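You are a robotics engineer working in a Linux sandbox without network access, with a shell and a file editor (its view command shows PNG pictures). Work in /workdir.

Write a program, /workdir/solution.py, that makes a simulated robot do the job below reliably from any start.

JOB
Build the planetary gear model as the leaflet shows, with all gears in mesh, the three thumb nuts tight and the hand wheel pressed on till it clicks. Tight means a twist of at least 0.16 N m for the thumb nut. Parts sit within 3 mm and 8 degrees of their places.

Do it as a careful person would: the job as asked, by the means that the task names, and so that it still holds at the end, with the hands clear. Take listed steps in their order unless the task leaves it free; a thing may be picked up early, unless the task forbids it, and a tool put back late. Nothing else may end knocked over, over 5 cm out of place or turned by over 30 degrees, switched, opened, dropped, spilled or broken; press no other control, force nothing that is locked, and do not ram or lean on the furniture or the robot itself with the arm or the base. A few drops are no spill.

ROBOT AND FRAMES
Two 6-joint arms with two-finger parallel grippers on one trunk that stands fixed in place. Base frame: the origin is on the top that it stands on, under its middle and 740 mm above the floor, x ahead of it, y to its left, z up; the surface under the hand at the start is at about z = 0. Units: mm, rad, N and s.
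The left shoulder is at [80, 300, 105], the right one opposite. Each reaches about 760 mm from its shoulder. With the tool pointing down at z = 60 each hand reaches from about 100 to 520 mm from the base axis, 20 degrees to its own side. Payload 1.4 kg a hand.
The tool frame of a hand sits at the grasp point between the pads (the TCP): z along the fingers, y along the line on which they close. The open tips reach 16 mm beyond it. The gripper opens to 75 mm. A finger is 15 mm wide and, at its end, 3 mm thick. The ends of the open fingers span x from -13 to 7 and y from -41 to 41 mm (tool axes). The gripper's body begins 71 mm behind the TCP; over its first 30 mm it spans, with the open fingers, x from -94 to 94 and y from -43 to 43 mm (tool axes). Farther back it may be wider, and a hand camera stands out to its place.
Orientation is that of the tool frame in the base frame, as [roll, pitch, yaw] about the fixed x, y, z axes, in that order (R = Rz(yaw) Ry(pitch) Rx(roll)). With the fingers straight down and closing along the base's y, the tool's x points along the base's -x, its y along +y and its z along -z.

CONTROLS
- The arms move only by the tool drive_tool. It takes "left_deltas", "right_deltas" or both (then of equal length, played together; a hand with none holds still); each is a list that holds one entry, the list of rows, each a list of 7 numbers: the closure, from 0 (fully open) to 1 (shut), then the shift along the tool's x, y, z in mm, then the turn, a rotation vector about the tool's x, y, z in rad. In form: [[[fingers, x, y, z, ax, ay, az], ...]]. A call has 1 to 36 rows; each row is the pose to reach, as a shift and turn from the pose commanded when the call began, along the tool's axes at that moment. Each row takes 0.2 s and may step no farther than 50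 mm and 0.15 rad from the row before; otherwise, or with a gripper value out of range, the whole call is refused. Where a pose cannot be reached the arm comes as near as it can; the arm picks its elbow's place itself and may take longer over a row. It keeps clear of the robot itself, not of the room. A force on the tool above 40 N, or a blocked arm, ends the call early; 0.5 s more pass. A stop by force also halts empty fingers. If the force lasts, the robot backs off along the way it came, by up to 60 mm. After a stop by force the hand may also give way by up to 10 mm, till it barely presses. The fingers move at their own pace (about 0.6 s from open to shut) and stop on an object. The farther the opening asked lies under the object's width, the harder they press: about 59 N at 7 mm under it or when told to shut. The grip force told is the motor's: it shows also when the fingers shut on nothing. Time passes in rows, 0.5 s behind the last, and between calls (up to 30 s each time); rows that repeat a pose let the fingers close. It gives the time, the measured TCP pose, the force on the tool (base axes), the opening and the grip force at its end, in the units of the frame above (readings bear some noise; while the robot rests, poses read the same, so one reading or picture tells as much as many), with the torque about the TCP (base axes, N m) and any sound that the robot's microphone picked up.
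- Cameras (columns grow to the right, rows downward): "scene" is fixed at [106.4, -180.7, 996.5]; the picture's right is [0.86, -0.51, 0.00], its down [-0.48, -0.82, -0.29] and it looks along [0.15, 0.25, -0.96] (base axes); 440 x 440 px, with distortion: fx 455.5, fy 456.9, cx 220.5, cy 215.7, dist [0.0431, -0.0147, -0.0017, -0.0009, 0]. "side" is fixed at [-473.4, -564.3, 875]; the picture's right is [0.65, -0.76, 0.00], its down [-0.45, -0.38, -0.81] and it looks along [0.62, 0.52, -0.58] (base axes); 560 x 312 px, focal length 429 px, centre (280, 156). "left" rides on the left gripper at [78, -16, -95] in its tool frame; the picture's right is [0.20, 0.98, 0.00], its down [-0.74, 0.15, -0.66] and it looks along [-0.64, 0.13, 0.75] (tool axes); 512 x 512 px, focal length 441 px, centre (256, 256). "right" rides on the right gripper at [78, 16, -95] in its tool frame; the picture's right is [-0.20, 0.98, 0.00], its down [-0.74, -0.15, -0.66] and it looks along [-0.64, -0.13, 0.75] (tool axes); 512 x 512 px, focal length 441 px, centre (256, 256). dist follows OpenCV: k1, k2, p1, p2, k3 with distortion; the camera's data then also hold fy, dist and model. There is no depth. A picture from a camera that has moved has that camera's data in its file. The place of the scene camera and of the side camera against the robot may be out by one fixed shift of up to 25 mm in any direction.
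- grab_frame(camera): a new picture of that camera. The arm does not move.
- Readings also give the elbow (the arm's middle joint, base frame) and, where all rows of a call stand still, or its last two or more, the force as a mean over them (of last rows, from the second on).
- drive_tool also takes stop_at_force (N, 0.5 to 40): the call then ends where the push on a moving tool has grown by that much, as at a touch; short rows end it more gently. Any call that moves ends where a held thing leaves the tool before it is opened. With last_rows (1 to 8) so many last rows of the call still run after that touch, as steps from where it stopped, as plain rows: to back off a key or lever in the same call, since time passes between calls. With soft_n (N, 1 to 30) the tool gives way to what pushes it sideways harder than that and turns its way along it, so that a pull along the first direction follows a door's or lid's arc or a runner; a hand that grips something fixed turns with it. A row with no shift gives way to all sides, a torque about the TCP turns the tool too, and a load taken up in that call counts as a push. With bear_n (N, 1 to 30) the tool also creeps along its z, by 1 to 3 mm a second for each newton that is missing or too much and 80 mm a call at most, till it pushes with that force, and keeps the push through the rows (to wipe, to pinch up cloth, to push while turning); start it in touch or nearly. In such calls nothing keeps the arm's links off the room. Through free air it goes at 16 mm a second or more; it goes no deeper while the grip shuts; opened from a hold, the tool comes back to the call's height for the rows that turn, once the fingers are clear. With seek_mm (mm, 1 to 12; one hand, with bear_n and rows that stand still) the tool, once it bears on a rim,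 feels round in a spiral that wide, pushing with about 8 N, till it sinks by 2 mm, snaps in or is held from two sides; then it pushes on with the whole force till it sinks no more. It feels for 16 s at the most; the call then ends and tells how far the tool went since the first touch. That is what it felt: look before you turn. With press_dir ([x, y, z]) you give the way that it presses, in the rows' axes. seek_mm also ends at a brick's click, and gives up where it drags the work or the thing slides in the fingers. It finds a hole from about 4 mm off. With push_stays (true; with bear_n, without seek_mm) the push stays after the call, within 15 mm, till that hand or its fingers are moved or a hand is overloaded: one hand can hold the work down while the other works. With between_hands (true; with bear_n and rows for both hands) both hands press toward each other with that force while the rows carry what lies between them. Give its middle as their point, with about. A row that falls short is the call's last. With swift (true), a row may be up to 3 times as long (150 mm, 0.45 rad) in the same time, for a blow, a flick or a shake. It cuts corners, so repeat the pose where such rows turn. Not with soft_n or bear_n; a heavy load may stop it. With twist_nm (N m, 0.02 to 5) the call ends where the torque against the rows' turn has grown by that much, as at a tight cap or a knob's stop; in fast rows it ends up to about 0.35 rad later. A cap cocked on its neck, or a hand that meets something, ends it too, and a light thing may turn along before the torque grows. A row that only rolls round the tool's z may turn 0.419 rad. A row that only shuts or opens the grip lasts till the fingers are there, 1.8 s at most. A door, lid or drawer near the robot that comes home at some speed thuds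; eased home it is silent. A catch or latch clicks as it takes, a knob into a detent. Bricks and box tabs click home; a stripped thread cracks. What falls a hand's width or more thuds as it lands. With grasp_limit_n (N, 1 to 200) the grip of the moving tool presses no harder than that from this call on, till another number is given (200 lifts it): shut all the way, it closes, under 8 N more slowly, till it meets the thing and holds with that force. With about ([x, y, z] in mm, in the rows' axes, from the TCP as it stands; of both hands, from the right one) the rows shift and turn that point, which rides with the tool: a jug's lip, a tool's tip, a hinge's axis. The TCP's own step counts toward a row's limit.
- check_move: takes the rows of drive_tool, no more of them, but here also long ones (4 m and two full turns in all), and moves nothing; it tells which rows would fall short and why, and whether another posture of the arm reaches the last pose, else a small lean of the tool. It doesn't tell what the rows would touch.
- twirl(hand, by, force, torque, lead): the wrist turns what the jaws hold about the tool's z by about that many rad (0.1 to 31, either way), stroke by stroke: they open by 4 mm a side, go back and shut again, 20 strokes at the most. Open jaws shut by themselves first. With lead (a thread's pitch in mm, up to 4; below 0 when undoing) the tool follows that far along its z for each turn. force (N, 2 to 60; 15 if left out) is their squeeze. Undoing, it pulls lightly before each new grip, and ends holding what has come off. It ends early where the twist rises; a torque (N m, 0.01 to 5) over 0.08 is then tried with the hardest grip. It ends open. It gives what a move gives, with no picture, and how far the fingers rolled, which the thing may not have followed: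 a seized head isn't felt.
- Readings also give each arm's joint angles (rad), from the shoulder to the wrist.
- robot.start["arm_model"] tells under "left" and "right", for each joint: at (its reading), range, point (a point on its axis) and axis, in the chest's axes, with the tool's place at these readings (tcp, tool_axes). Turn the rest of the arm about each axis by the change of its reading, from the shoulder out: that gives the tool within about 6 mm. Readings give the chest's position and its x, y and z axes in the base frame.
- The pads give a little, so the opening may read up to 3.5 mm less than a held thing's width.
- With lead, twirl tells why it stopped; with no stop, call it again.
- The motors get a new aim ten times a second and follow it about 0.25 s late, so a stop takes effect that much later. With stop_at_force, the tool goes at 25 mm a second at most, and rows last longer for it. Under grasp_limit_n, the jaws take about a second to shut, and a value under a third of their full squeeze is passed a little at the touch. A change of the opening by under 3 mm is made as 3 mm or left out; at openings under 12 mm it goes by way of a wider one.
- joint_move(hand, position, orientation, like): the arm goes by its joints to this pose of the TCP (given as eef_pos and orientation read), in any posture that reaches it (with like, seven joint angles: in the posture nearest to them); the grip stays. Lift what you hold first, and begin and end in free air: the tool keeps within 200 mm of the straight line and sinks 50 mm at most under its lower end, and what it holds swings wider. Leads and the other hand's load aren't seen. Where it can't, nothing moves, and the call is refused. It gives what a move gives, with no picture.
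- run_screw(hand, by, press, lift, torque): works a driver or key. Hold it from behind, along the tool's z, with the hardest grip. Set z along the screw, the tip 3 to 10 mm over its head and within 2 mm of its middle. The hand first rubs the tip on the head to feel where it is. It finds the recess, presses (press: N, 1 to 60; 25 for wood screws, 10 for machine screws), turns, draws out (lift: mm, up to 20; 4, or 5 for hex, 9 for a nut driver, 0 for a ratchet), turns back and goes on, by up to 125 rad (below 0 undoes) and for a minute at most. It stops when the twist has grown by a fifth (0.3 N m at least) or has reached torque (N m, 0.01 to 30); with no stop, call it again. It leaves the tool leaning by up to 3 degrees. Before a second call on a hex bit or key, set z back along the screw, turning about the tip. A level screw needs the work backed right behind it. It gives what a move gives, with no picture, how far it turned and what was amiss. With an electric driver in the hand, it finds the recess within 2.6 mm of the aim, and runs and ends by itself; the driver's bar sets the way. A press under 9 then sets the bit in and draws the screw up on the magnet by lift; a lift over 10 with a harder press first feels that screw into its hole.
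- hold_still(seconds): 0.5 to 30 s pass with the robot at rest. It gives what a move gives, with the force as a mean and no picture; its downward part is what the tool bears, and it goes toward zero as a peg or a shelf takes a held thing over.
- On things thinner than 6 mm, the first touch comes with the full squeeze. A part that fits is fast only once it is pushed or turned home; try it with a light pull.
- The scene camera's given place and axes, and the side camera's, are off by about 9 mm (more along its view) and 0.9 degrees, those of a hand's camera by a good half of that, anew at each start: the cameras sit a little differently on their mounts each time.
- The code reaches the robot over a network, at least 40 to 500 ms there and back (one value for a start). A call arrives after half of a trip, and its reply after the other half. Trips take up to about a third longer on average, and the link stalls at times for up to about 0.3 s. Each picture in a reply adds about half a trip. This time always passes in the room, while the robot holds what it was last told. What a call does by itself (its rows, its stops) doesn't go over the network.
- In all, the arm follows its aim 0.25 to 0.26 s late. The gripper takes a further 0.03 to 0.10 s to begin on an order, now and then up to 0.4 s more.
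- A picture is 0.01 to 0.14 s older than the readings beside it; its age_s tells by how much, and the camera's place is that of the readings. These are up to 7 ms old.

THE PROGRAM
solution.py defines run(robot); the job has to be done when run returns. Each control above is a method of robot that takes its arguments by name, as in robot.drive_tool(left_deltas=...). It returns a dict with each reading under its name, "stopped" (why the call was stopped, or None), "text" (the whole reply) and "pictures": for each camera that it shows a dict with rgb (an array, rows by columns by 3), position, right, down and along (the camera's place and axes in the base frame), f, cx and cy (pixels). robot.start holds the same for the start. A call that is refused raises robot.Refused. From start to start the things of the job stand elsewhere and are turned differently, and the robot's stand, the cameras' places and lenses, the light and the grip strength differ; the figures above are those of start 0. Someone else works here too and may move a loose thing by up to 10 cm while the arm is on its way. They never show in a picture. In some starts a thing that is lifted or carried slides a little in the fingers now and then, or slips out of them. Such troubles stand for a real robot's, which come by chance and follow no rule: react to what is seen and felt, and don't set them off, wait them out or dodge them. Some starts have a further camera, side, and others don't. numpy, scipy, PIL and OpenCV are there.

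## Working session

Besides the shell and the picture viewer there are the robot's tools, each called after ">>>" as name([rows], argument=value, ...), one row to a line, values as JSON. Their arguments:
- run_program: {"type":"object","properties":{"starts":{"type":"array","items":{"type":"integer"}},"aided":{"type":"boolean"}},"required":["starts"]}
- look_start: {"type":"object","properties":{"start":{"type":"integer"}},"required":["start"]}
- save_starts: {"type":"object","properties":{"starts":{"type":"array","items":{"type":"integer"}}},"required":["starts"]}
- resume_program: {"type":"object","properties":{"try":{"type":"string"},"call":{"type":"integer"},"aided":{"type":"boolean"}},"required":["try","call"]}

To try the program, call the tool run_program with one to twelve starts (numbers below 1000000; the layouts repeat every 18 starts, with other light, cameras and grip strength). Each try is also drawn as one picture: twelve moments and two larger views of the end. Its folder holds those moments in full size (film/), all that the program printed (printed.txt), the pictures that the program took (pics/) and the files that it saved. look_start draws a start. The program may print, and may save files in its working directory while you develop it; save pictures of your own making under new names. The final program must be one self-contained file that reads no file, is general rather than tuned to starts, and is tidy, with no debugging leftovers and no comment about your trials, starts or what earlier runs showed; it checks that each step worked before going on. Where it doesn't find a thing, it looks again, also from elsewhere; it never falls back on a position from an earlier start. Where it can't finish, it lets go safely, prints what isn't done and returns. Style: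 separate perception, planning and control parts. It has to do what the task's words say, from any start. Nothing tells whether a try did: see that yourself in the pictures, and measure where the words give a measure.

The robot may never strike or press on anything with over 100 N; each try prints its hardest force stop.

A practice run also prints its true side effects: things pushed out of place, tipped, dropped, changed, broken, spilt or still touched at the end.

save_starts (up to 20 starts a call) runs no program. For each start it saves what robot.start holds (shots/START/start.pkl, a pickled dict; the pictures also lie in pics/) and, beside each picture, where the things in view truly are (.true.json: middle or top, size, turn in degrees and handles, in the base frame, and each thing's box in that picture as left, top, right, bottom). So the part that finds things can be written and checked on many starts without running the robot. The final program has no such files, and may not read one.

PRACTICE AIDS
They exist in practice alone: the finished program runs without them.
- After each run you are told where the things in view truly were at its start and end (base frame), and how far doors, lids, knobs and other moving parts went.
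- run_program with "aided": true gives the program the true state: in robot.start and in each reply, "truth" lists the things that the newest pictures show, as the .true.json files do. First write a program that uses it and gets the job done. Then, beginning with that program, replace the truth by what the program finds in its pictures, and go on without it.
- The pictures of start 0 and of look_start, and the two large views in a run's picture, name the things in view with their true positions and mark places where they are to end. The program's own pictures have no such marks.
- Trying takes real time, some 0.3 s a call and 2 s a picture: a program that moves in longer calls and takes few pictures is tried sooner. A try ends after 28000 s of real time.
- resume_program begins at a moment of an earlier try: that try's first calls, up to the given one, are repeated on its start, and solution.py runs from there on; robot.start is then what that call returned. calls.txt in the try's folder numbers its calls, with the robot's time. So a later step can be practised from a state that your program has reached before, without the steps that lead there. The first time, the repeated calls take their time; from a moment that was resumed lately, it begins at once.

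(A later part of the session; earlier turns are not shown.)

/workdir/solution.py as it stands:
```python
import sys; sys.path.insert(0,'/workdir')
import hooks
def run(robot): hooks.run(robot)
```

```bash
cd /workdir && ls -la && wc -l src/*.py && cat hooks.py exp.py dev.py build.py
```

```text
total 51060
drwxr-xr-x 10 agent agent     4096 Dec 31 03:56 .
drwxr-xr-x 22 root  root      4096 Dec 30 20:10 ..
drwxr-xr-x  2 agent agent     4096 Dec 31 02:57 __pycache__
-rw-r--r--  1 agent agent     1112 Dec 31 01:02 an1.py
-rw-r--r--  1 agent agent      488 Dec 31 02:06 an2.py
-rw-r--r--  1 agent agent     4601 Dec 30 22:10 base0.py
-rw-r--r--  1 agent agent      319 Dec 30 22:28 build.py
-rw-r--r--  1 agent agent     1956 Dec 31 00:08 c1.py
-rw-r--r--  1 agent agent    39790 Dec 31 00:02 chk.pkl
-rw-r--r--  1 agent agent   361725 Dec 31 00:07 chk2.pkl
-rw-r--r--  1 agent agent      658 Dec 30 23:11 conv.py
-rw-r--r--  1 agent agent   110976 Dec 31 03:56 core.py
-rw-r--r--  1 agent agent      728 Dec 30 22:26 crop.py
-rw-r--r--  1 agent agent      390 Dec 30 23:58 d1.py
-rw-r--r--  1 agent agent     1237 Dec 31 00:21 d2.py
-rw-r--r--  1 agent agent      314 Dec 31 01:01 d3.py
-rw-r--r--  1 agent agent 50671616 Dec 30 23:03 det.pkl
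-rw-r--r--  1 agent agent     2636 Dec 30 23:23 dev.py
-rw-r--r--  1 agent agent     3636 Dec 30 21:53 devlib.py
-rw-r--r--  1 agent agent     2727 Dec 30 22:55 dv.py
-rw-r--r--  1 agent agent      367 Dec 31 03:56 ed.py
-rw-r--r--  1 agent agent     3344 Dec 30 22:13 err0.py
-rw-r--r--  1 agent agent     1855 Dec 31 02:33 exp.py
-rw-r--r--  1 agent agent     3640 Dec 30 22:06 fing.pkl
-rw-r--r--  1 agent agent     1553 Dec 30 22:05 fing0.py
-rw-r--r--  1 agent agent     3976 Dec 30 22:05 fing1.py
-rw-r--r--  1 agent agent     2728 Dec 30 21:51 fit1.py
-rw-r--r--  1 agent agent     1452 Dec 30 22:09 geo0.py
-rw-r--r--  1 agent agent     2589 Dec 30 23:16 geo1.py
-rw-r--r--  1 agent agent     2331 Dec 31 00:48 hooks.py
-rw-r--r--  1 agent agent     1336 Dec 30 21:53 kin0.py
-rw-r--r--  1 agent agent      320 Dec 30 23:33 m1.py
-rw-r--r--  1 agent agent     1143 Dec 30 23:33 m2.py
-rw-r--r--  1 agent agent      735 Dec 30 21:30 mont.py
-rw-r--r--  1 agent agent    55937 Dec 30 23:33 mot.pkl
-rw-r--r--  1 agent agent     3016 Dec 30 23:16 o.txt
-rw-r--r--  1 agent agent   792535 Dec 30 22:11 obs.pkl
drwxr-xr-x  3 agent agent     4096 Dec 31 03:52 old
-rw-r--r--  1 agent agent     1092 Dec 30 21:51 ov.py
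-rw-r--r--  1 agent agent      385 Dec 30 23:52 ovc.py
-rw-r--r--  1 agent agent     1690 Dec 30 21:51 p1.pkl
drwxr-xr-x  2 agent agent     4096 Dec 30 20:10 pics
-rw-r--r--  1 agent agent       38 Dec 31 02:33 resume.txt
drwxr-xr-x 47 agent agent     4096 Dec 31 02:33 runs
drwxr-xr-x 20 agent agent     4096 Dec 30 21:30 shots
-rw-r--r--  1 agent agent       88 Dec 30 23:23 solution.py
drwxr-xr-x  2 agent agent     4096 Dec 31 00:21 src
drwxr-xr-x  3 agent agent     4096 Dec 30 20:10 start0
-rw-r--r--  1 agent agent      503 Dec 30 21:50 sv.py
-rw-r--r--  1 agent agent     1585 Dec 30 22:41 t1.py
-rw-r--r--  1 agent agent     1169 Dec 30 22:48 t2.py
-rw-r--r--  1 agent agent     1049 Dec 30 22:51 t3.py
-rw-r--r--  1 agent agent     1423 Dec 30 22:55 t4.py
-rw-r--r--  1 agent agent     2156 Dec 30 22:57 t5.py
-rw-r--r--  1 agent agent     1018 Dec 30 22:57 t6.py
-rw-r--r--  1 agent agent      648 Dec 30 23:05 t7.py
-rw-r--r--  1 agent agent      678 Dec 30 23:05 t8.py
-rw-r--r--  1 agent agent     2039 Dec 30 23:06 t9.py
-rw-r--r--  1 agent agent     2337 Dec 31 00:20 tri.py
-rw-r--r--  1 agent agent      632 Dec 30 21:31 truth.py
drwxr-xr-x  2 agent agent     4096 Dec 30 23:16 view
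-rw-r--r--  1 agent agent     4994 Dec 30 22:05 vis0.py
    14 src/00_head.py
   156 src/10_geometry.py
   258 src/20_shapes.py
   367 src/30_vision.py
   221 src/40_map.py
   269 src/45_scene.py
   264 src/50_plan.py
   246 src/60_hand.py
   139 src/70_survey.py
   379 src/80_job.py
  2313 total
import dev
from dev import *
QUIET=False
def vlog(*a):
    if not QUIET: log(*a)
def a_look(v,scout,hand,parts=None):
    it=[(t.shape,f.pose,(0,255,0)) for t,f in v.fits.items()]
    if not hand.load: overlay(v,it,'look')
    if JOB.planner: vlog('look',hand.side,'jit',tw(from_twist(v.jitter)),' '.join('%s:%.2f'%(t.shape.name[:4],f.score) for t,f in v.fits.items()))
wrapm(Scout,'look',after=a_look)
def a_held(f,scene,v,load):
    overlay(v,[(t.shape,g.pose,(0,255,0)) for t,g in v.fits.items()]+[(load.shape,f.pose,(255,0,255))],'held')
    vlog(' held %.2f seen %.2f'%(f.score,f.seen),tw(inverse(load.expected)@load.pose),'part in base',tw(inverse(scene.base.pose)@v.tool@load.pose))
wrapm(Scene,'fit_held',after=a_held)
def a_mounted(r,scene,v,shape,seat,*a,**k):
    vlog(' mounted',shape.name,'%.2f seen %.2f'%(r[1].score,r[1].seen),tw(inverse(seat)@r[0]),'yaw %.1f'%np.degrees(wrap(yaw_of(r[0]),shape.period or 7)))
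    overlay(v,[(t.shape,g.pose,(0,255,0)) for t,g in v.fits.items()]+[(shape,r[1].pose,(255,0,255))],'on_'+shape.name[:3])
wrapm(Scene,'fit_mounted',after=a_mounted)
def b_perform(job,step):
    job.scene.map.fold(); dump(job,'state_%d.gz'%dev.R.n); log('=====',step.name,'t=%.0f'%dev.R.t)
wrapm(Job,'perform',before=b_perform)
wrapm(Scout,'survey',after=lambda r,s:log('base',tw(s.scene.base.pose),*[where(t) for t in sorted(s.scene.parts,key=lambda t:t.shape.name)]))
def b_take(job,plan,thing): log('take',plan.hand.side,where(thing),'cost %.1f'%plan.cost,'relay' if plan.relay else '','tilt %.2f'%tilt_of(thing.pose@plan.grasp@pose(POINTING_DOWN)))
wrapm(Job,'take',before=b_take)
def a_move(r,h,*g,**k): vlog('  move',(h.tool[:3,3]-g[-1][:3,3]).round(1),'F',h.force,*(['part',(inverse(JOB.scene.base.pose)@h.tool@h.load.pose)[:3,3].round(1)] if h.load else []))
wrapm(Hand,'move',after=a_move)
wrapm(Hand,'press',after=lambda r,h,f,t,*a,**k:vlog('  press %d %.1fs'%(f,t),k,state(h),*([tw(inverse(JOB.scene.base.pose)@h.tool@h.load.pose)] if h.load else [])))
wrapm(Hand,'grip',after=lambda r,h,o:log('  grip %.1f'%o,state(h),h.reply[h.side+'_gripper_force']))
def run(robot):
    global JOB
    JOB=begin(robot)
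    import exp
    import contextlib
    try:
        with open('log.txt','w') as f, contextlib.redirect_stdout(f): exp.run(JOB)
    except Exception: traceback.print_exc(file=sys.stdout)
from dev import *
import hooks,dev
def nut_truth():
    return [(t['centre'],t['yaw']) for t in (dev.R.truth['things'] if isinstance(dev.R.truth,dict) else dev.R.truth or []) if t['name']=='thumb nut' and t['centre'][2]>50 or t['name'].startswith('slate')]
def at(job,seat,z,heading):
    return pose(tool_axes(heading,.17),apply(job.scene.base.pose,(*seat[:2,3],z+9.5)))@shift(0.5,0,4-TIP)
def sweep(job,hand,seat):
    out=bearing_of(apply(job.scene.base.pose,seat[:3,3])-hand.linkage.foot)
    hs=out+np.arange(1.89,-1.9,-0.14)
    ok=[hand.linkage.margin(hand.arm.readings(at(job,seat,47,h)))>0.08 for h in hs]
    runs=[[h for h,_ in g] for k,g in itertools.groupby(zip(hs,ok),key=lambda p:p[1]) if k]
    return max(runs,key=len,default=[])
def turn(job,hand,poses,**o):
    hand.follow([hand.linkage.chain(hand.aim(T))[0] for T in poses],**o)
    log('  turn','u5 %.2f'%hand.u[5],state(hand),hand.reply[hand.side+'_gripper_force'],'t',dev.R.t,'tcp',(inverse(job.scene.base.pose)@hand.tool)[:3,3],'STOP' if hand.stopped else '')
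def run(job):
    hand,seat,scene,hs=job.hand,job.seat,job.scene,job.hs
    z=39.2; h=hs[5]
    turn(job,hand,[at(job,seat,z,h) for h in hs[:6]])
    hand.settle(at(job,seat,z,h),.6)
    hand.closure=1.0; hand.note(hand.drive([np.zeros(6)],grasp_limit_n=200))
    def rep():
        r=hand.note(hand.robot.hold_still(seconds=.5)); hand.frame(); log('heading %.1f'%np.degrees(bearing_of(hand.tool[:3,1])),state(hand),nut_truth())
    rep()
    for tq in (.1,.2,.3,.4,.6,.8,1.2):
        h=bearing_of(hand.tool[:3,1])-PI/2
        turn(job,hand,[at(job,seat,z,h-.02*k) for k in range(1,30)],twist_nm=tq); print('twist',tq)
        rep()
        hand.grip(33); rep()
        h=hs[5]
        hand.move(at(job,seat,z,h)); hand.settle(at(job,seat,z,h),.6)
        hand.closure=1.0; hand.note(hand.drive([np.zeros(6)])); rep()
"""dev wrapper: logging, overlays, checkpoints"""
import sys,os,pickle,time,glob,gzip,traceback
sys.path.insert(0,'/workdir')
import core
from core import *
np.set_printoptions(precision=2,suppress=True,linewidth=220)
SH={s.name:s for s in LOOKS}
class Rec:
    def __init__(s,robot,n=0): s.robot,s.n,s.start,s.Refused,s.t=robot,n,robot.start,robot.Refused,0; s.truth=None; s.verbose=False
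    def __getattr__(s,name):
        f=getattr(s.robot,name)
        def g(**k):
            s.n+=1; r=f(**k); s.t=r.get('time',s.t); s.truth=r.get('truth') or s.truth
            if r.get('stopped') or any('out of reach' in x for x in r): log('!!',name,r.get('stopped'),[x for x in r if 'out of reach' in x])
            snd=[l for l in r['text'].split('\n') if 'sound' in l.lower() or 'heard' in l.lower()]
            if snd: log('SOUND',snd)
            return r
        return g
R=None
def log(*a): print('[%d]'%(R.n if R else 0),*a,flush=True)
class P(pickle.Pickler):
    def persistent_id(s,o):
        if isinstance(o,Rec): return 'robot'
        if isinstance(o,Shape) and o.name in SH: return o.name
class U(pickle.Unpickler):
    def persistent_load(s,i): return R if i=='robot' else SH[i]
def dump(o,f):
    with gzip.open(f,'wb',1) as g: P(g).dump(o)
def undump(f):
    with gzip.open(f,'rb') as g: return U(g).load()
def overlay(view,items,tag):
    pic=view.picture; s=2
    im=cv2.resize((255*(pic.rgb[:,:,::-1]/255.)**.7).astype(np.uint8),None,fx=s,fy=s,interpolation=cv2.INTER_CUBIC)
    for k,(shape,T,col) in enumerate(items):
        E=pic.visible(shape,T,[(a,b) for j,(a,b,_) in enumerate(items) if j!=k])[0]
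        for p in pic.project(apply(T,E[:,:3])): cv2.circle(im,tuple((((p+.5)*s-.5)*16).astype(int)),12,col,-1,cv2.LINE_AA,4)
    os.makedirs('ov',exist_ok=True); cv2.imwrite('ov/%04d_%s.jpg'%(R.n,tag),im[::-1,::-1])
def wrapm(cls,name,before=None,after=None):
    f=getattr(cls,name)
    def g(*a,**k):
        if before: before(*a,**k)
        r=f(*a,**k)
        if after: after(r,*a,**k)
        return r
    setattr(cls,name,g)
def tw(T): x=to_twist(T); return '(%.2f %.2f %.2f | %.1f %.1f %.1f)'%(*x[:3],*np.degrees(x[3:]))
def where(t): return '%s(%.0f,%.0f,%.1f t%.0f|%.2f/%d)'%(t.shape.name[:7],*t.position,np.degrees(tilt_of(t.pose)),trust(t),len(t.scores))
def state(h): return 'F%s T%s w%.1f'%(h.force,h.torque,h.opening)
def begin(robot):
    global R
    R=Rec(robot); job=None
    if 'arm_model' not in robot.start or robot.start['time']>0:
        f=open('/workdir/resume.txt').read().strip(); R.n=int(f.split('_')[-1].split('.')[0]); job=undump(f)
        log('resumed',f)
    return job or Job(R)
import glob,sys
def build(out,upto='99'):
    fs=[f for f in sorted(glob.glob('/workdir/src/*.py')) if f.split('/')[-1][:2]<=upto]
    open(out,'w').write(''.join(open(f).read() for f in fs).rstrip('\n')+'\n')
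if __name__=='__main__':
    build('/workdir/core.py')
    if len(sys.argv)>1: build('/workdir/solution.py')
```

```bash
cd /workdir && cat src/00_head.py src/10_geometry.py src/20_shapes.py
```

```text
"""Builds the planetary gear model with two arms and their hand cameras.

Lengths are in mm, angles in rad, forces in N. A pose is a 4 x 4 matrix.
The frame of a part lies in the middle of its underside, z up.
"""
import contextlib
import itertools
from dataclasses import dataclass, field
from functools import cached_property

import cv2
import numpy as np
from scipy.spatial.transform import Rotation


# ======================================================================
# Geometry
# ======================================================================

PI = np.pi
UP = np.array([0.0, 0.0, 1.0])
POINTING_DOWN = np.diag([-1.0, 1.0, -1.0])
norm = np.linalg.norm


def rotation(vector):
    return cv2.Rodrigues(np.array(vector, float))[0]


def rotation_vector(R):
    return Rotation.from_matrix(R).as_rotvec()


def rx(a):
    return rotation((a, 0, 0))


def ry(a):
    return rotation((0, a, 0))


def rz(a):
    return rotation((0, 0, a))


def pose(R=None, p=(0, 0, 0)):
    T = np.eye(4)
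    if R is not None:
        T[:3, :3] = R
    T[:3, 3] = p
    return T


def shift(x=0.0, y=0.0, z=0.0):
    return pose(p=(x, y, z))


def inverse(T):
    return pose(T[:3, :3].T, -T[:3, :3].T @ T[:3, 3])


def apply(T, points):
    return np.asarray(points, float) @ T[:3, :3].T + T[:3, 3]


def from_twist(x):
    return pose(rotation(x[3:]), x[:3])


def to_twist(T):
    return np.r_[T[:3, 3], rotation_vector(T[:3, :3])]


def skew(v):
    return np.array([[0, -v[2], v[1]], [v[2], 0, -v[0]], [-v[1], v[0], 0]])


def adjoint(T):
    """Turns a small twist in the frame T into one in T's parent frame."""
    A = np.zeros((6, 6))
    A[:3, :3] = A[3:, 3:] = T[:3, :3]
    A[:3, 3:] = skew(T[:3, 3]) @ T[:3, :3]
    return A


def wrap(angle, period=2 * PI):
    return (angle + period / 2) % period - period / 2


def bearing_of(v):
    return np.arctan2(v[1], v[0])


def yaw_of(T):
    return bearing_of(T[:3, 0])


def tilt_of(T):
    return np.arccos(np.clip(T[2, 2], -1, 1))


def ray(angle):
    return np.array([np.cos(angle), np.sin(angle), 0.0])


def tool_axes(heading, lean=0.0, roll=0.0):
    """Fingers down; the camera looks toward `heading`, and the tips lean that way by `lean`."""
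    return rz(heading) @ ry(-lean) @ rx(roll) @ POINTING_DOWN


def information(*sigmas):
    return np.diag(1 / np.square(sigmas))


class Linkage:
    """Closed-form kinematics of an arm: turns about z, y, y, y, x and z."""

    def __init__(self, model, chest):
        joints = [0, 1, 3, 4, 5, 6]
        point = np.array(model["point"])[joints] + chest
        axis = np.array(model["axis"])[joints]
        tool = pose(Rotation.from_matrix(np.array(model["tool_axes"]).T).as_matrix(), np.array(model["tcp"]) + chest)
        wrist = point[5] + axis[5] * ((point[4] - point[5]) @ axis[5])
        self.foot = np.r_[point[0, :2], point[1, 2]]
        self.collar = norm(point[1] - self.foot)
        self.lengths = norm([point[2] - point[1], point[3] - point[2], wrist - point[3]], axis=1)
        self.hand = tool[:3, :3].T @ (tool[:3, 3] - wrist)
        sense = np.sign(np.sum(self.chain(self.angles(tool))[1] * axis, 1))
        travel = (np.array(model["range"])[joints] - np.array(model["at"])[joints, None]) * sense[:, None]
        self.low, self.high = (self.angles(tool)[:, None] + np.sort(travel)).T

    def chain(self, u, stretch=0.0):
        """The tool's pose, the joints' axes and a point on each of them."""
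        upper, fore, neck = self.lengths + stretch
        out, side = ray(u[0]), ray(u[0] + PI / 2)
        pitch = np.cumsum(u[1:4])
        along = np.outer(np.cos(pitch), out) - np.outer(np.sin(pitch), UP)
        shoulder = self.foot + self.collar * out
        elbow = shoulder + upper * along[0]
        knuckle = elbow + fore * along[1]
        R = rz(u[0]) @ ry(pitch[2])
        wrist = knuckle - neck * R[:, 2]
        R = R @ rx(u[4]) @ rz(u[5])
        axes = np.array([UP, side, side, side, along[2], R[:, 2]])
        R = R @ POINTING_DOWN
        return pose(R, wrist + R @ self.hand), axes, np.array([self.foot, shoulder, elbow, knuckle, wrist, wrist])

    def angles(self, T, stretch=0.0):
        """Joint angles for a pose of the tool, or None if it is too far away."""
        upper, fore, neck = self.lengths + stretch
        wrist = T[:3, 3] - T[:3, :3] @ self.hand - self.foot
        turn = bearing_of(wrist)
        M = rz(-turn) @ T[:3, :3] @ POINTING_DOWN
        pitch = np.arctan2(M[0, 2], M[2, 2])
        x = np.hypot(wrist[0], wrist[1]) - self.collar + neck * np.sin(pitch)
        z = wrist[2] + neck * np.cos(pitch)
        cosine = (x * x + z * z - upper ** 2 - fore ** 2) / (2 * upper * fore)
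        if abs(cosine) > 1:
            return None
        bend = np.arccos(cosine)
        lift = -np.arctan2(z, x) - np.arctan2(fore * np.sin(bend), upper + fore * cosine)
        return np.array([turn, lift, bend, pitch - lift - bend,
                         -np.arcsin(np.clip(M[1, 2], -1, 1)), np.arctan2(M[1, 0], M[1, 1])])

    def margin(self, u):
        """How far the joints are from their ends and from a stretched elbow."""
        if u is None:
            return -1.0
        return min((u - self.low).min(), (self.high - u).min(), (u[2] - 0.35) / 2)


# ======================================================================
# Shapes: what the parts look like. An edge is a row of (point, tangent).
# ======================================================================

def line(a, b, step):
    a, b = np.array(a, float), np.array(b, float)
    length = norm(b - a)
    n = max(1, int(round(length / step)))
    return np.c_[a + (np.arange(n)[:, None] + 0.5) / n * (b - a), np.tile((b - a) / length, (n, 1))]


def arc(r, z, step, middle=0.0, span=2 * PI, centre=(0, 0)):
    n = max(1, int(round(r * span / step)))
    a = middle + ((np.arange(n) + 0.5) / n - 0.5) * span
    return np.c_[centre[0] + r * np.cos(a), centre[1] + r * np.sin(a), z + 0 * a, -np.sin(a), np.cos(a), 0 * a]


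def near_arc(r, z, step, eye, centre=(0, 0), far=False):
    return arc(r, z, step, bearing_of(eye[:2] - centre) + PI * far, 2.7, centre)


def flanks(r, z0, z1, step, eye, centre=(0, 0)):
    """The two lines along which a cylinder's side turns out of sight."""
    d = eye[:2] - centre
    half = np.arccos(min(1, r / max(norm(d), 1e-6)))
    a, b = (np.r_[centre, 0] + r * ray(bearing_of(d) + s * half) for s in (1, -1))
    return np.r_[line(a + z0 * UP, a + z1 * UP, step), line(b + z1 * UP, b + z0 * UP, step)]


def repeated(edges, count):
    turns = [rz(2 * PI * k / count).T for k in range(count)]
    return np.vstack([np.c_[edges[:, :3] @ R, edges[:, 3:] @ R] for R in turns])


def teeth(count, root, tip, root_half, tip_half, z, step):
    """The face outline of a gear that has a tooth on its x axis."""
    return repeated(np.r_[
        line((root, -root_half, z), (tip, -tip_half, z), step), line((tip, tip_half, z), (root, root_half, z), step),
        arc(np.hypot(root, root_half), z, step, PI / count, 2 * PI / count - 2.6 * root_half / root)], count)


def behind_tubes(points, eye, tubes):
    """Which points are hidden by upright tubes (x, y, inner radius, outer radius, bottom, top)."""
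    x, y, inner, outer, z0, z1 = np.array(tubes, float).T[:, :, None]
    d = eye - points
    rise = np.where(np.abs(d[:, 2]) < 1e-6, 1e-6, d[:, 2])
    s0, s1 = np.clip(np.sort([(z0 - points[:, 2]) / rise, (z1 - points[:, 2]) / rise], 0), 0, 1)
    ox, oy = points[:, 0] - x, points[:, 1] - y
    nearest = np.clip(-(ox * d[:, 0] + oy * d[:, 1]) / (d[:, 0] ** 2 + d[:, 1] ** 2 + 1e-9), s0, s1)
    r0, r1, least = (np.hypot(ox + s * d[:, 0], oy + s * d[:, 1]) for s in (s0, s1, nearest))
    return ((s1 > s0) & (least < outer) & (np.maximum(r0, r1) > inner)).any(0)


class Shape:
    name = ""
    radius = height = 0.0
    period = 0.0            # the turn that maps it onto itself; 0 if it is round
    levels = (0.0, 6.0)     # heights at which it may rest: table and parts board
    face = None             # height of the face by which it is found, if not the top
    dark = False            # whether it is darker than anything behind it
    crank = 0.0             # the height of a handle that stands somewhere on its top

    def tubes(self):
        """Tubes that make up the body."""
        return [(0, 0, -1, self.radius, 0, self.height)]

    def edges(self, eye, step):
        raise NotImplementedError

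    def steady_edges(self, eye, step):
        """The edges that stay where they are when the part turns on its seat."""
        return self.edges(eye, step)

    def hides(self, points, eye, grow):
        return behind_tubes(points, eye, np.array(self.tubes()) + np.array([0, 0, -1, 1, -1, 1]) * grow)

    def outline(self, eye, step):
        edges = self.edges(eye, step)
        return edges[~self.hides(edges[:, :3], eye, -0.6)]


class Bush(Shape):
    """A round part with a bore. Its full width begins at `foot`; `circles` (radius, height) are seen on it."""

    def __init__(self, name, radius, height, circles, foot=0.0, levels=Shape.levels):
        self.name, self.radius, self.height = name, radius, height
        self.circles, self.foot, self.levels = circles, foot, levels

    def tubes(self):
        return [(0, 0, 4.3, self.radius, self.foot, self.height)]

    def edges(self, eye, step):
        r, h = self.radius, self.height
        return np.vstack([arc(r, h, step), near_arc(r, self.foot, step, eye), flanks(r, self.foot + 0.5, h - 0.5, step, eye)]
                         + [arc(r, z, step) for r, z in self.circles])


class Planet(Shape):
    name, radius, height, period = "planet gear", 20.5, 12.0, PI / 6
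    tooth = (14.42, 20.15, 1.85, 0.69)
    bore = 7.45

    def tubes(self):
        return [(0, 0, self.bore, 18.0, 0, self.height)]

    def edges(self, eye, step):
        return np.r_[teeth(12, *self.tooth, self.height, step), self.steady_edges(eye, step)]

    def steady_edges(self, eye, step):
        return arc(self.bore, self.height, step)


class Sun(Shape):
    name, radius, height, period, face = "sun gear", 20.5, 46.0, PI / 6, 12.0
    shaft, shoulder, stub, crown = 7.9, 36.0, 4.9, 3.8

    def tubes(self):
        return [(0, 0, -1, 18.0, 0, self.face), (0, 0, -1, self.shaft + 0.3, 0, self.shoulder),
                (0, 0, -1, self.stub, 0, self.height - 0.6)]

    def edges(self, eye, step):
        return np.r_[teeth(12, *Planet.tooth, self.face, step), self.steady_edges(eye, step)]

    def steady_edges(self, eye, step):
        steep = eye[2] - self.height > norm(eye[:2])
        return np.r_[near_arc(self.shaft, self.face, step, eye),
                     flanks(self.shaft, self.face + 1, self.shoulder - 1, step, eye),
                     flanks(self.stub, self.shoulder + 1, self.height - 1.5, step, eye),
                     near_arc(*((self.stub, self.height - 1.1) if steep else (self.crown, self.height)), step, eye, far=True)]


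class Ring(Shape):
    name, radius, height, period = "ring gear", 66.0, 20.0, PI / 18
    tooth = (57.2, 53.6, 2.62, 1.05)

    def tubes(self):
        return [(0, 0, 54.0, self.radius, 0, self.height)]

    def edges(self, eye, step):
        r, h = self.radius, self.height
        return np.r_[arc(r, h, step), near_arc(r, 0, step, eye), flanks(r, 1, h - 1, step, eye),
                     teeth(36, *self.tooth, h, step)]

    def steady_edges(self, eye, step):
        return np.zeros((0, 6))


class Bridge(Shape):
    name, radius, height, period, levels = "bridge", 47.0, 6.0, 2 * PI / 3, (0.0, 6.0, 20.0)
    span, end, crotch, hole, bore = 36.0, 11.0, 17.2, 4.15, 8.3

    def tubes(self):
        return [(0, 0, self.bore, 17.0, 0, self.height)] + [
            (*r * ray(k * self.period)[:2], inner, 11.5, 0, self.height)
            for k in range(3) for r, inner in ((22, -1), (self.span, self.hole))]

    def rim(self, z, step):
        corner = self.crotch * ray(PI / 3)
        d = corner - self.span * ray(0)
        half = bearing_of(d) - np.arccos(self.end / norm(d))
        a, b = corner + z * UP, self.span * ray(0) + self.end * ray(half) + z * UP
        mirror = np.array([1, -1, 1])
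        return repeated(np.r_[line(a * mirror, b * mirror, step), arc(self.end, z, step, 0, 2 * half, (self.span, 0)),
                              line(b, a, step)], 3)

    def edges(self, eye, step):
        low = self.rim(0, step)
        sight = (eye - low[:, :3]) / norm(eye)
        return np.r_[self.rim(self.height, step), low[np.cross(sight, low[:, 3:])[:, 2] > 0.25],
                     repeated(arc(self.hole, self.height, step, centre=(self.span, 0)), 3), arc(self.bore, self.height, step)]


class Wheel(Shape):
    name, radius, height, foot = "hand wheel", 21.9, 22.0, 13.3
    flat, shoulder, crank = 21.25, 21.25, 17.0

    def tubes(self):
        return [(0, 0, -1, self.radius, self.foot, self.height), (0, 0, -1, 10.0, 0, self.foot)]

    def edges(self, eye, step):
        return np.r_[near_arc(self.flat, self.height, step, eye, far=True), near_arc(self.radius, self.shoulder, step, eye),
                     near_arc(self.radius, self.foot, step, eye), flanks(self.radius, self.foot, self.shoulder, step, eye)]


class Base(Shape):
    """The slate with its pins. Its frame lies in the middle of its top, x toward a post."""
    name, radius, height, period, levels = "base", 75.0, 0.0, 2 * PI, (25.0,)
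    bevel, shank, thread, post_top, thread_foot, pin_top = 1.35, 3.75, 4.03, 51.0, 36.4, 28.0
    posts = [36.0 * ray(k * 2 * PI / 3) for k in range(3)]

    def __init__(self):
        self.mounted = []       # (shape, pose) of the parts that are on it

    def tubes(self):
        pins = [(*p[:2], -1, self.shank, 0, self.post_top - 1) for p in self.posts] + [(0, 0, -1, self.shank, 0, self.pin_top - 2)]
        return pins + [(*apply(T, (x, y, 0))[:2], inner, outer, z0 + T[2, 3], z1 + T[2, 3])
                       for shape, T in self.mounted for x, y, inner, outer, z0, z1 in shape.tubes()]

    def edges(self, eye, step):
        edges = []
        for k in range(4):
            R = rz(k * PI / 2)
            reach, z = (self.radius, -self.bevel) if eye @ R[:, 0] - self.radius + eye[2] > 0 else (self.radius - self.bevel, 0)
            edges.append(line(R @ (reach, -73, z), R @ (reach, 73, z), 2 * step))
        for c in (p[:2] for p in self.posts):
            edges += [flanks(self.shank, 2, self.thread_foot - 1, 2 * step, eye, c), near_arc(self.shank, 0, step, eye, c),
                      flanks(self.thread, self.thread_foot + 1, self.post_top - 2, step, eye, c),
                      near_arc(self.thread, self.thread_foot, step, eye, c), arc(3.0, self.post_top, step, centre=c)]
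        edges += [flanks(self.shank, 2, self.pin_top - 3, 2 * step, eye), near_arc(self.shank, 0, step, eye),
                  near_arc(self.shank, self.pin_top - 1.9, step, eye), arc(2.3, self.pin_top, step)]
        for shape, T in self.mounted:
            own = shape.steady_edges(apply(inverse(T), eye), step * (1 if shape is SUN else 2))
            edges.append(np.c_[apply(T, own[:, :3]), own[:, 3:] @ T[:3, :3].T])
        return np.vstack(edges)


class Bench(Shape):
    """The near corner of the wooden bench to the left of the table. Its frame lies on top of that corner."""
    name, radius, period, top, thickness = "bench", 100.0, 2 * PI, 117.0, 32.0

    def outline(self, eye, step):
        return np.vstack([line((0, 0, z), (*end, z), 2 * step) for z in (0, -self.thickness) for end in ((220, 0), (0, 130))])


SPACER = Bush("spacer", 9.08, 8.0, [(4.08, 7.35)], foot=0.15)
BEARING = Bush("bearing", 11.05, 7.0, [(9.3, 7.0), (6.0, 7.0)], levels=(0.0, 6.0, 14.0))
SLEEVE = Bush("sleeve", 6.5, 18.0, [(4.6, 18.0)])
NUT = Bush("thumb nut", 12.15, 15.0, [(3.95, 15.0)], foot=5.1)
PLANET, SUN, RING, BRIDGE, WHEEL = Planet(), Sun(), Ring(), Bridge(), Wheel()

# Corners of the finger on the tool's +y side; y is counted from its pad.
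FINGER = np.array([[-52.1, 2.5, -37.3], [-17.95, 0.1, 0.2], [-4.96, 0.07, 14.7], [5.55, 0, 14.4],
                   [6.0, 2.7, 15.3], [6.1, 7.6, -12.4], [6.4, 23.0, -49.6], [6.2, 3.0, -55.0]])
FINGER_ROOT = np.array([[6, 0, -70], [6, 26, -70], [-70, 0, -60], [-70, 20, -60], [6, 0, -12]])
TIP = 16.0


def on_finger(points, side, opening):
    return np.asarray(points, float) * (1, side, 1) + (0, side * opening / 2, 0)


class Fingers(Shape):
    dark = True

    def __init__(self, opening):
        self.opening = opening

    def outline(self, eye, step):
        edges = []
        for side in (1, -1):
            corner = on_finger(FINGER, side, self.opening)
            outside = side * eye[1] - self.opening / 2
            pairs = [(3, 4), (4, 5), (5, 6)] + [(0, 1), (1, 2), (2, 3)] * int(outside < -4) + [(7, 3)] * int(outside > 3)
            for a, b in (corner[list(pair[::side])] for pair in pairs):
                edges.append(line(a + 0.08 * (b - a), b - 0.08 * (b - a), step * (1 if min(a[2], b[2]) > 0 else 2.5)))
        return np.vstack(edges)
```

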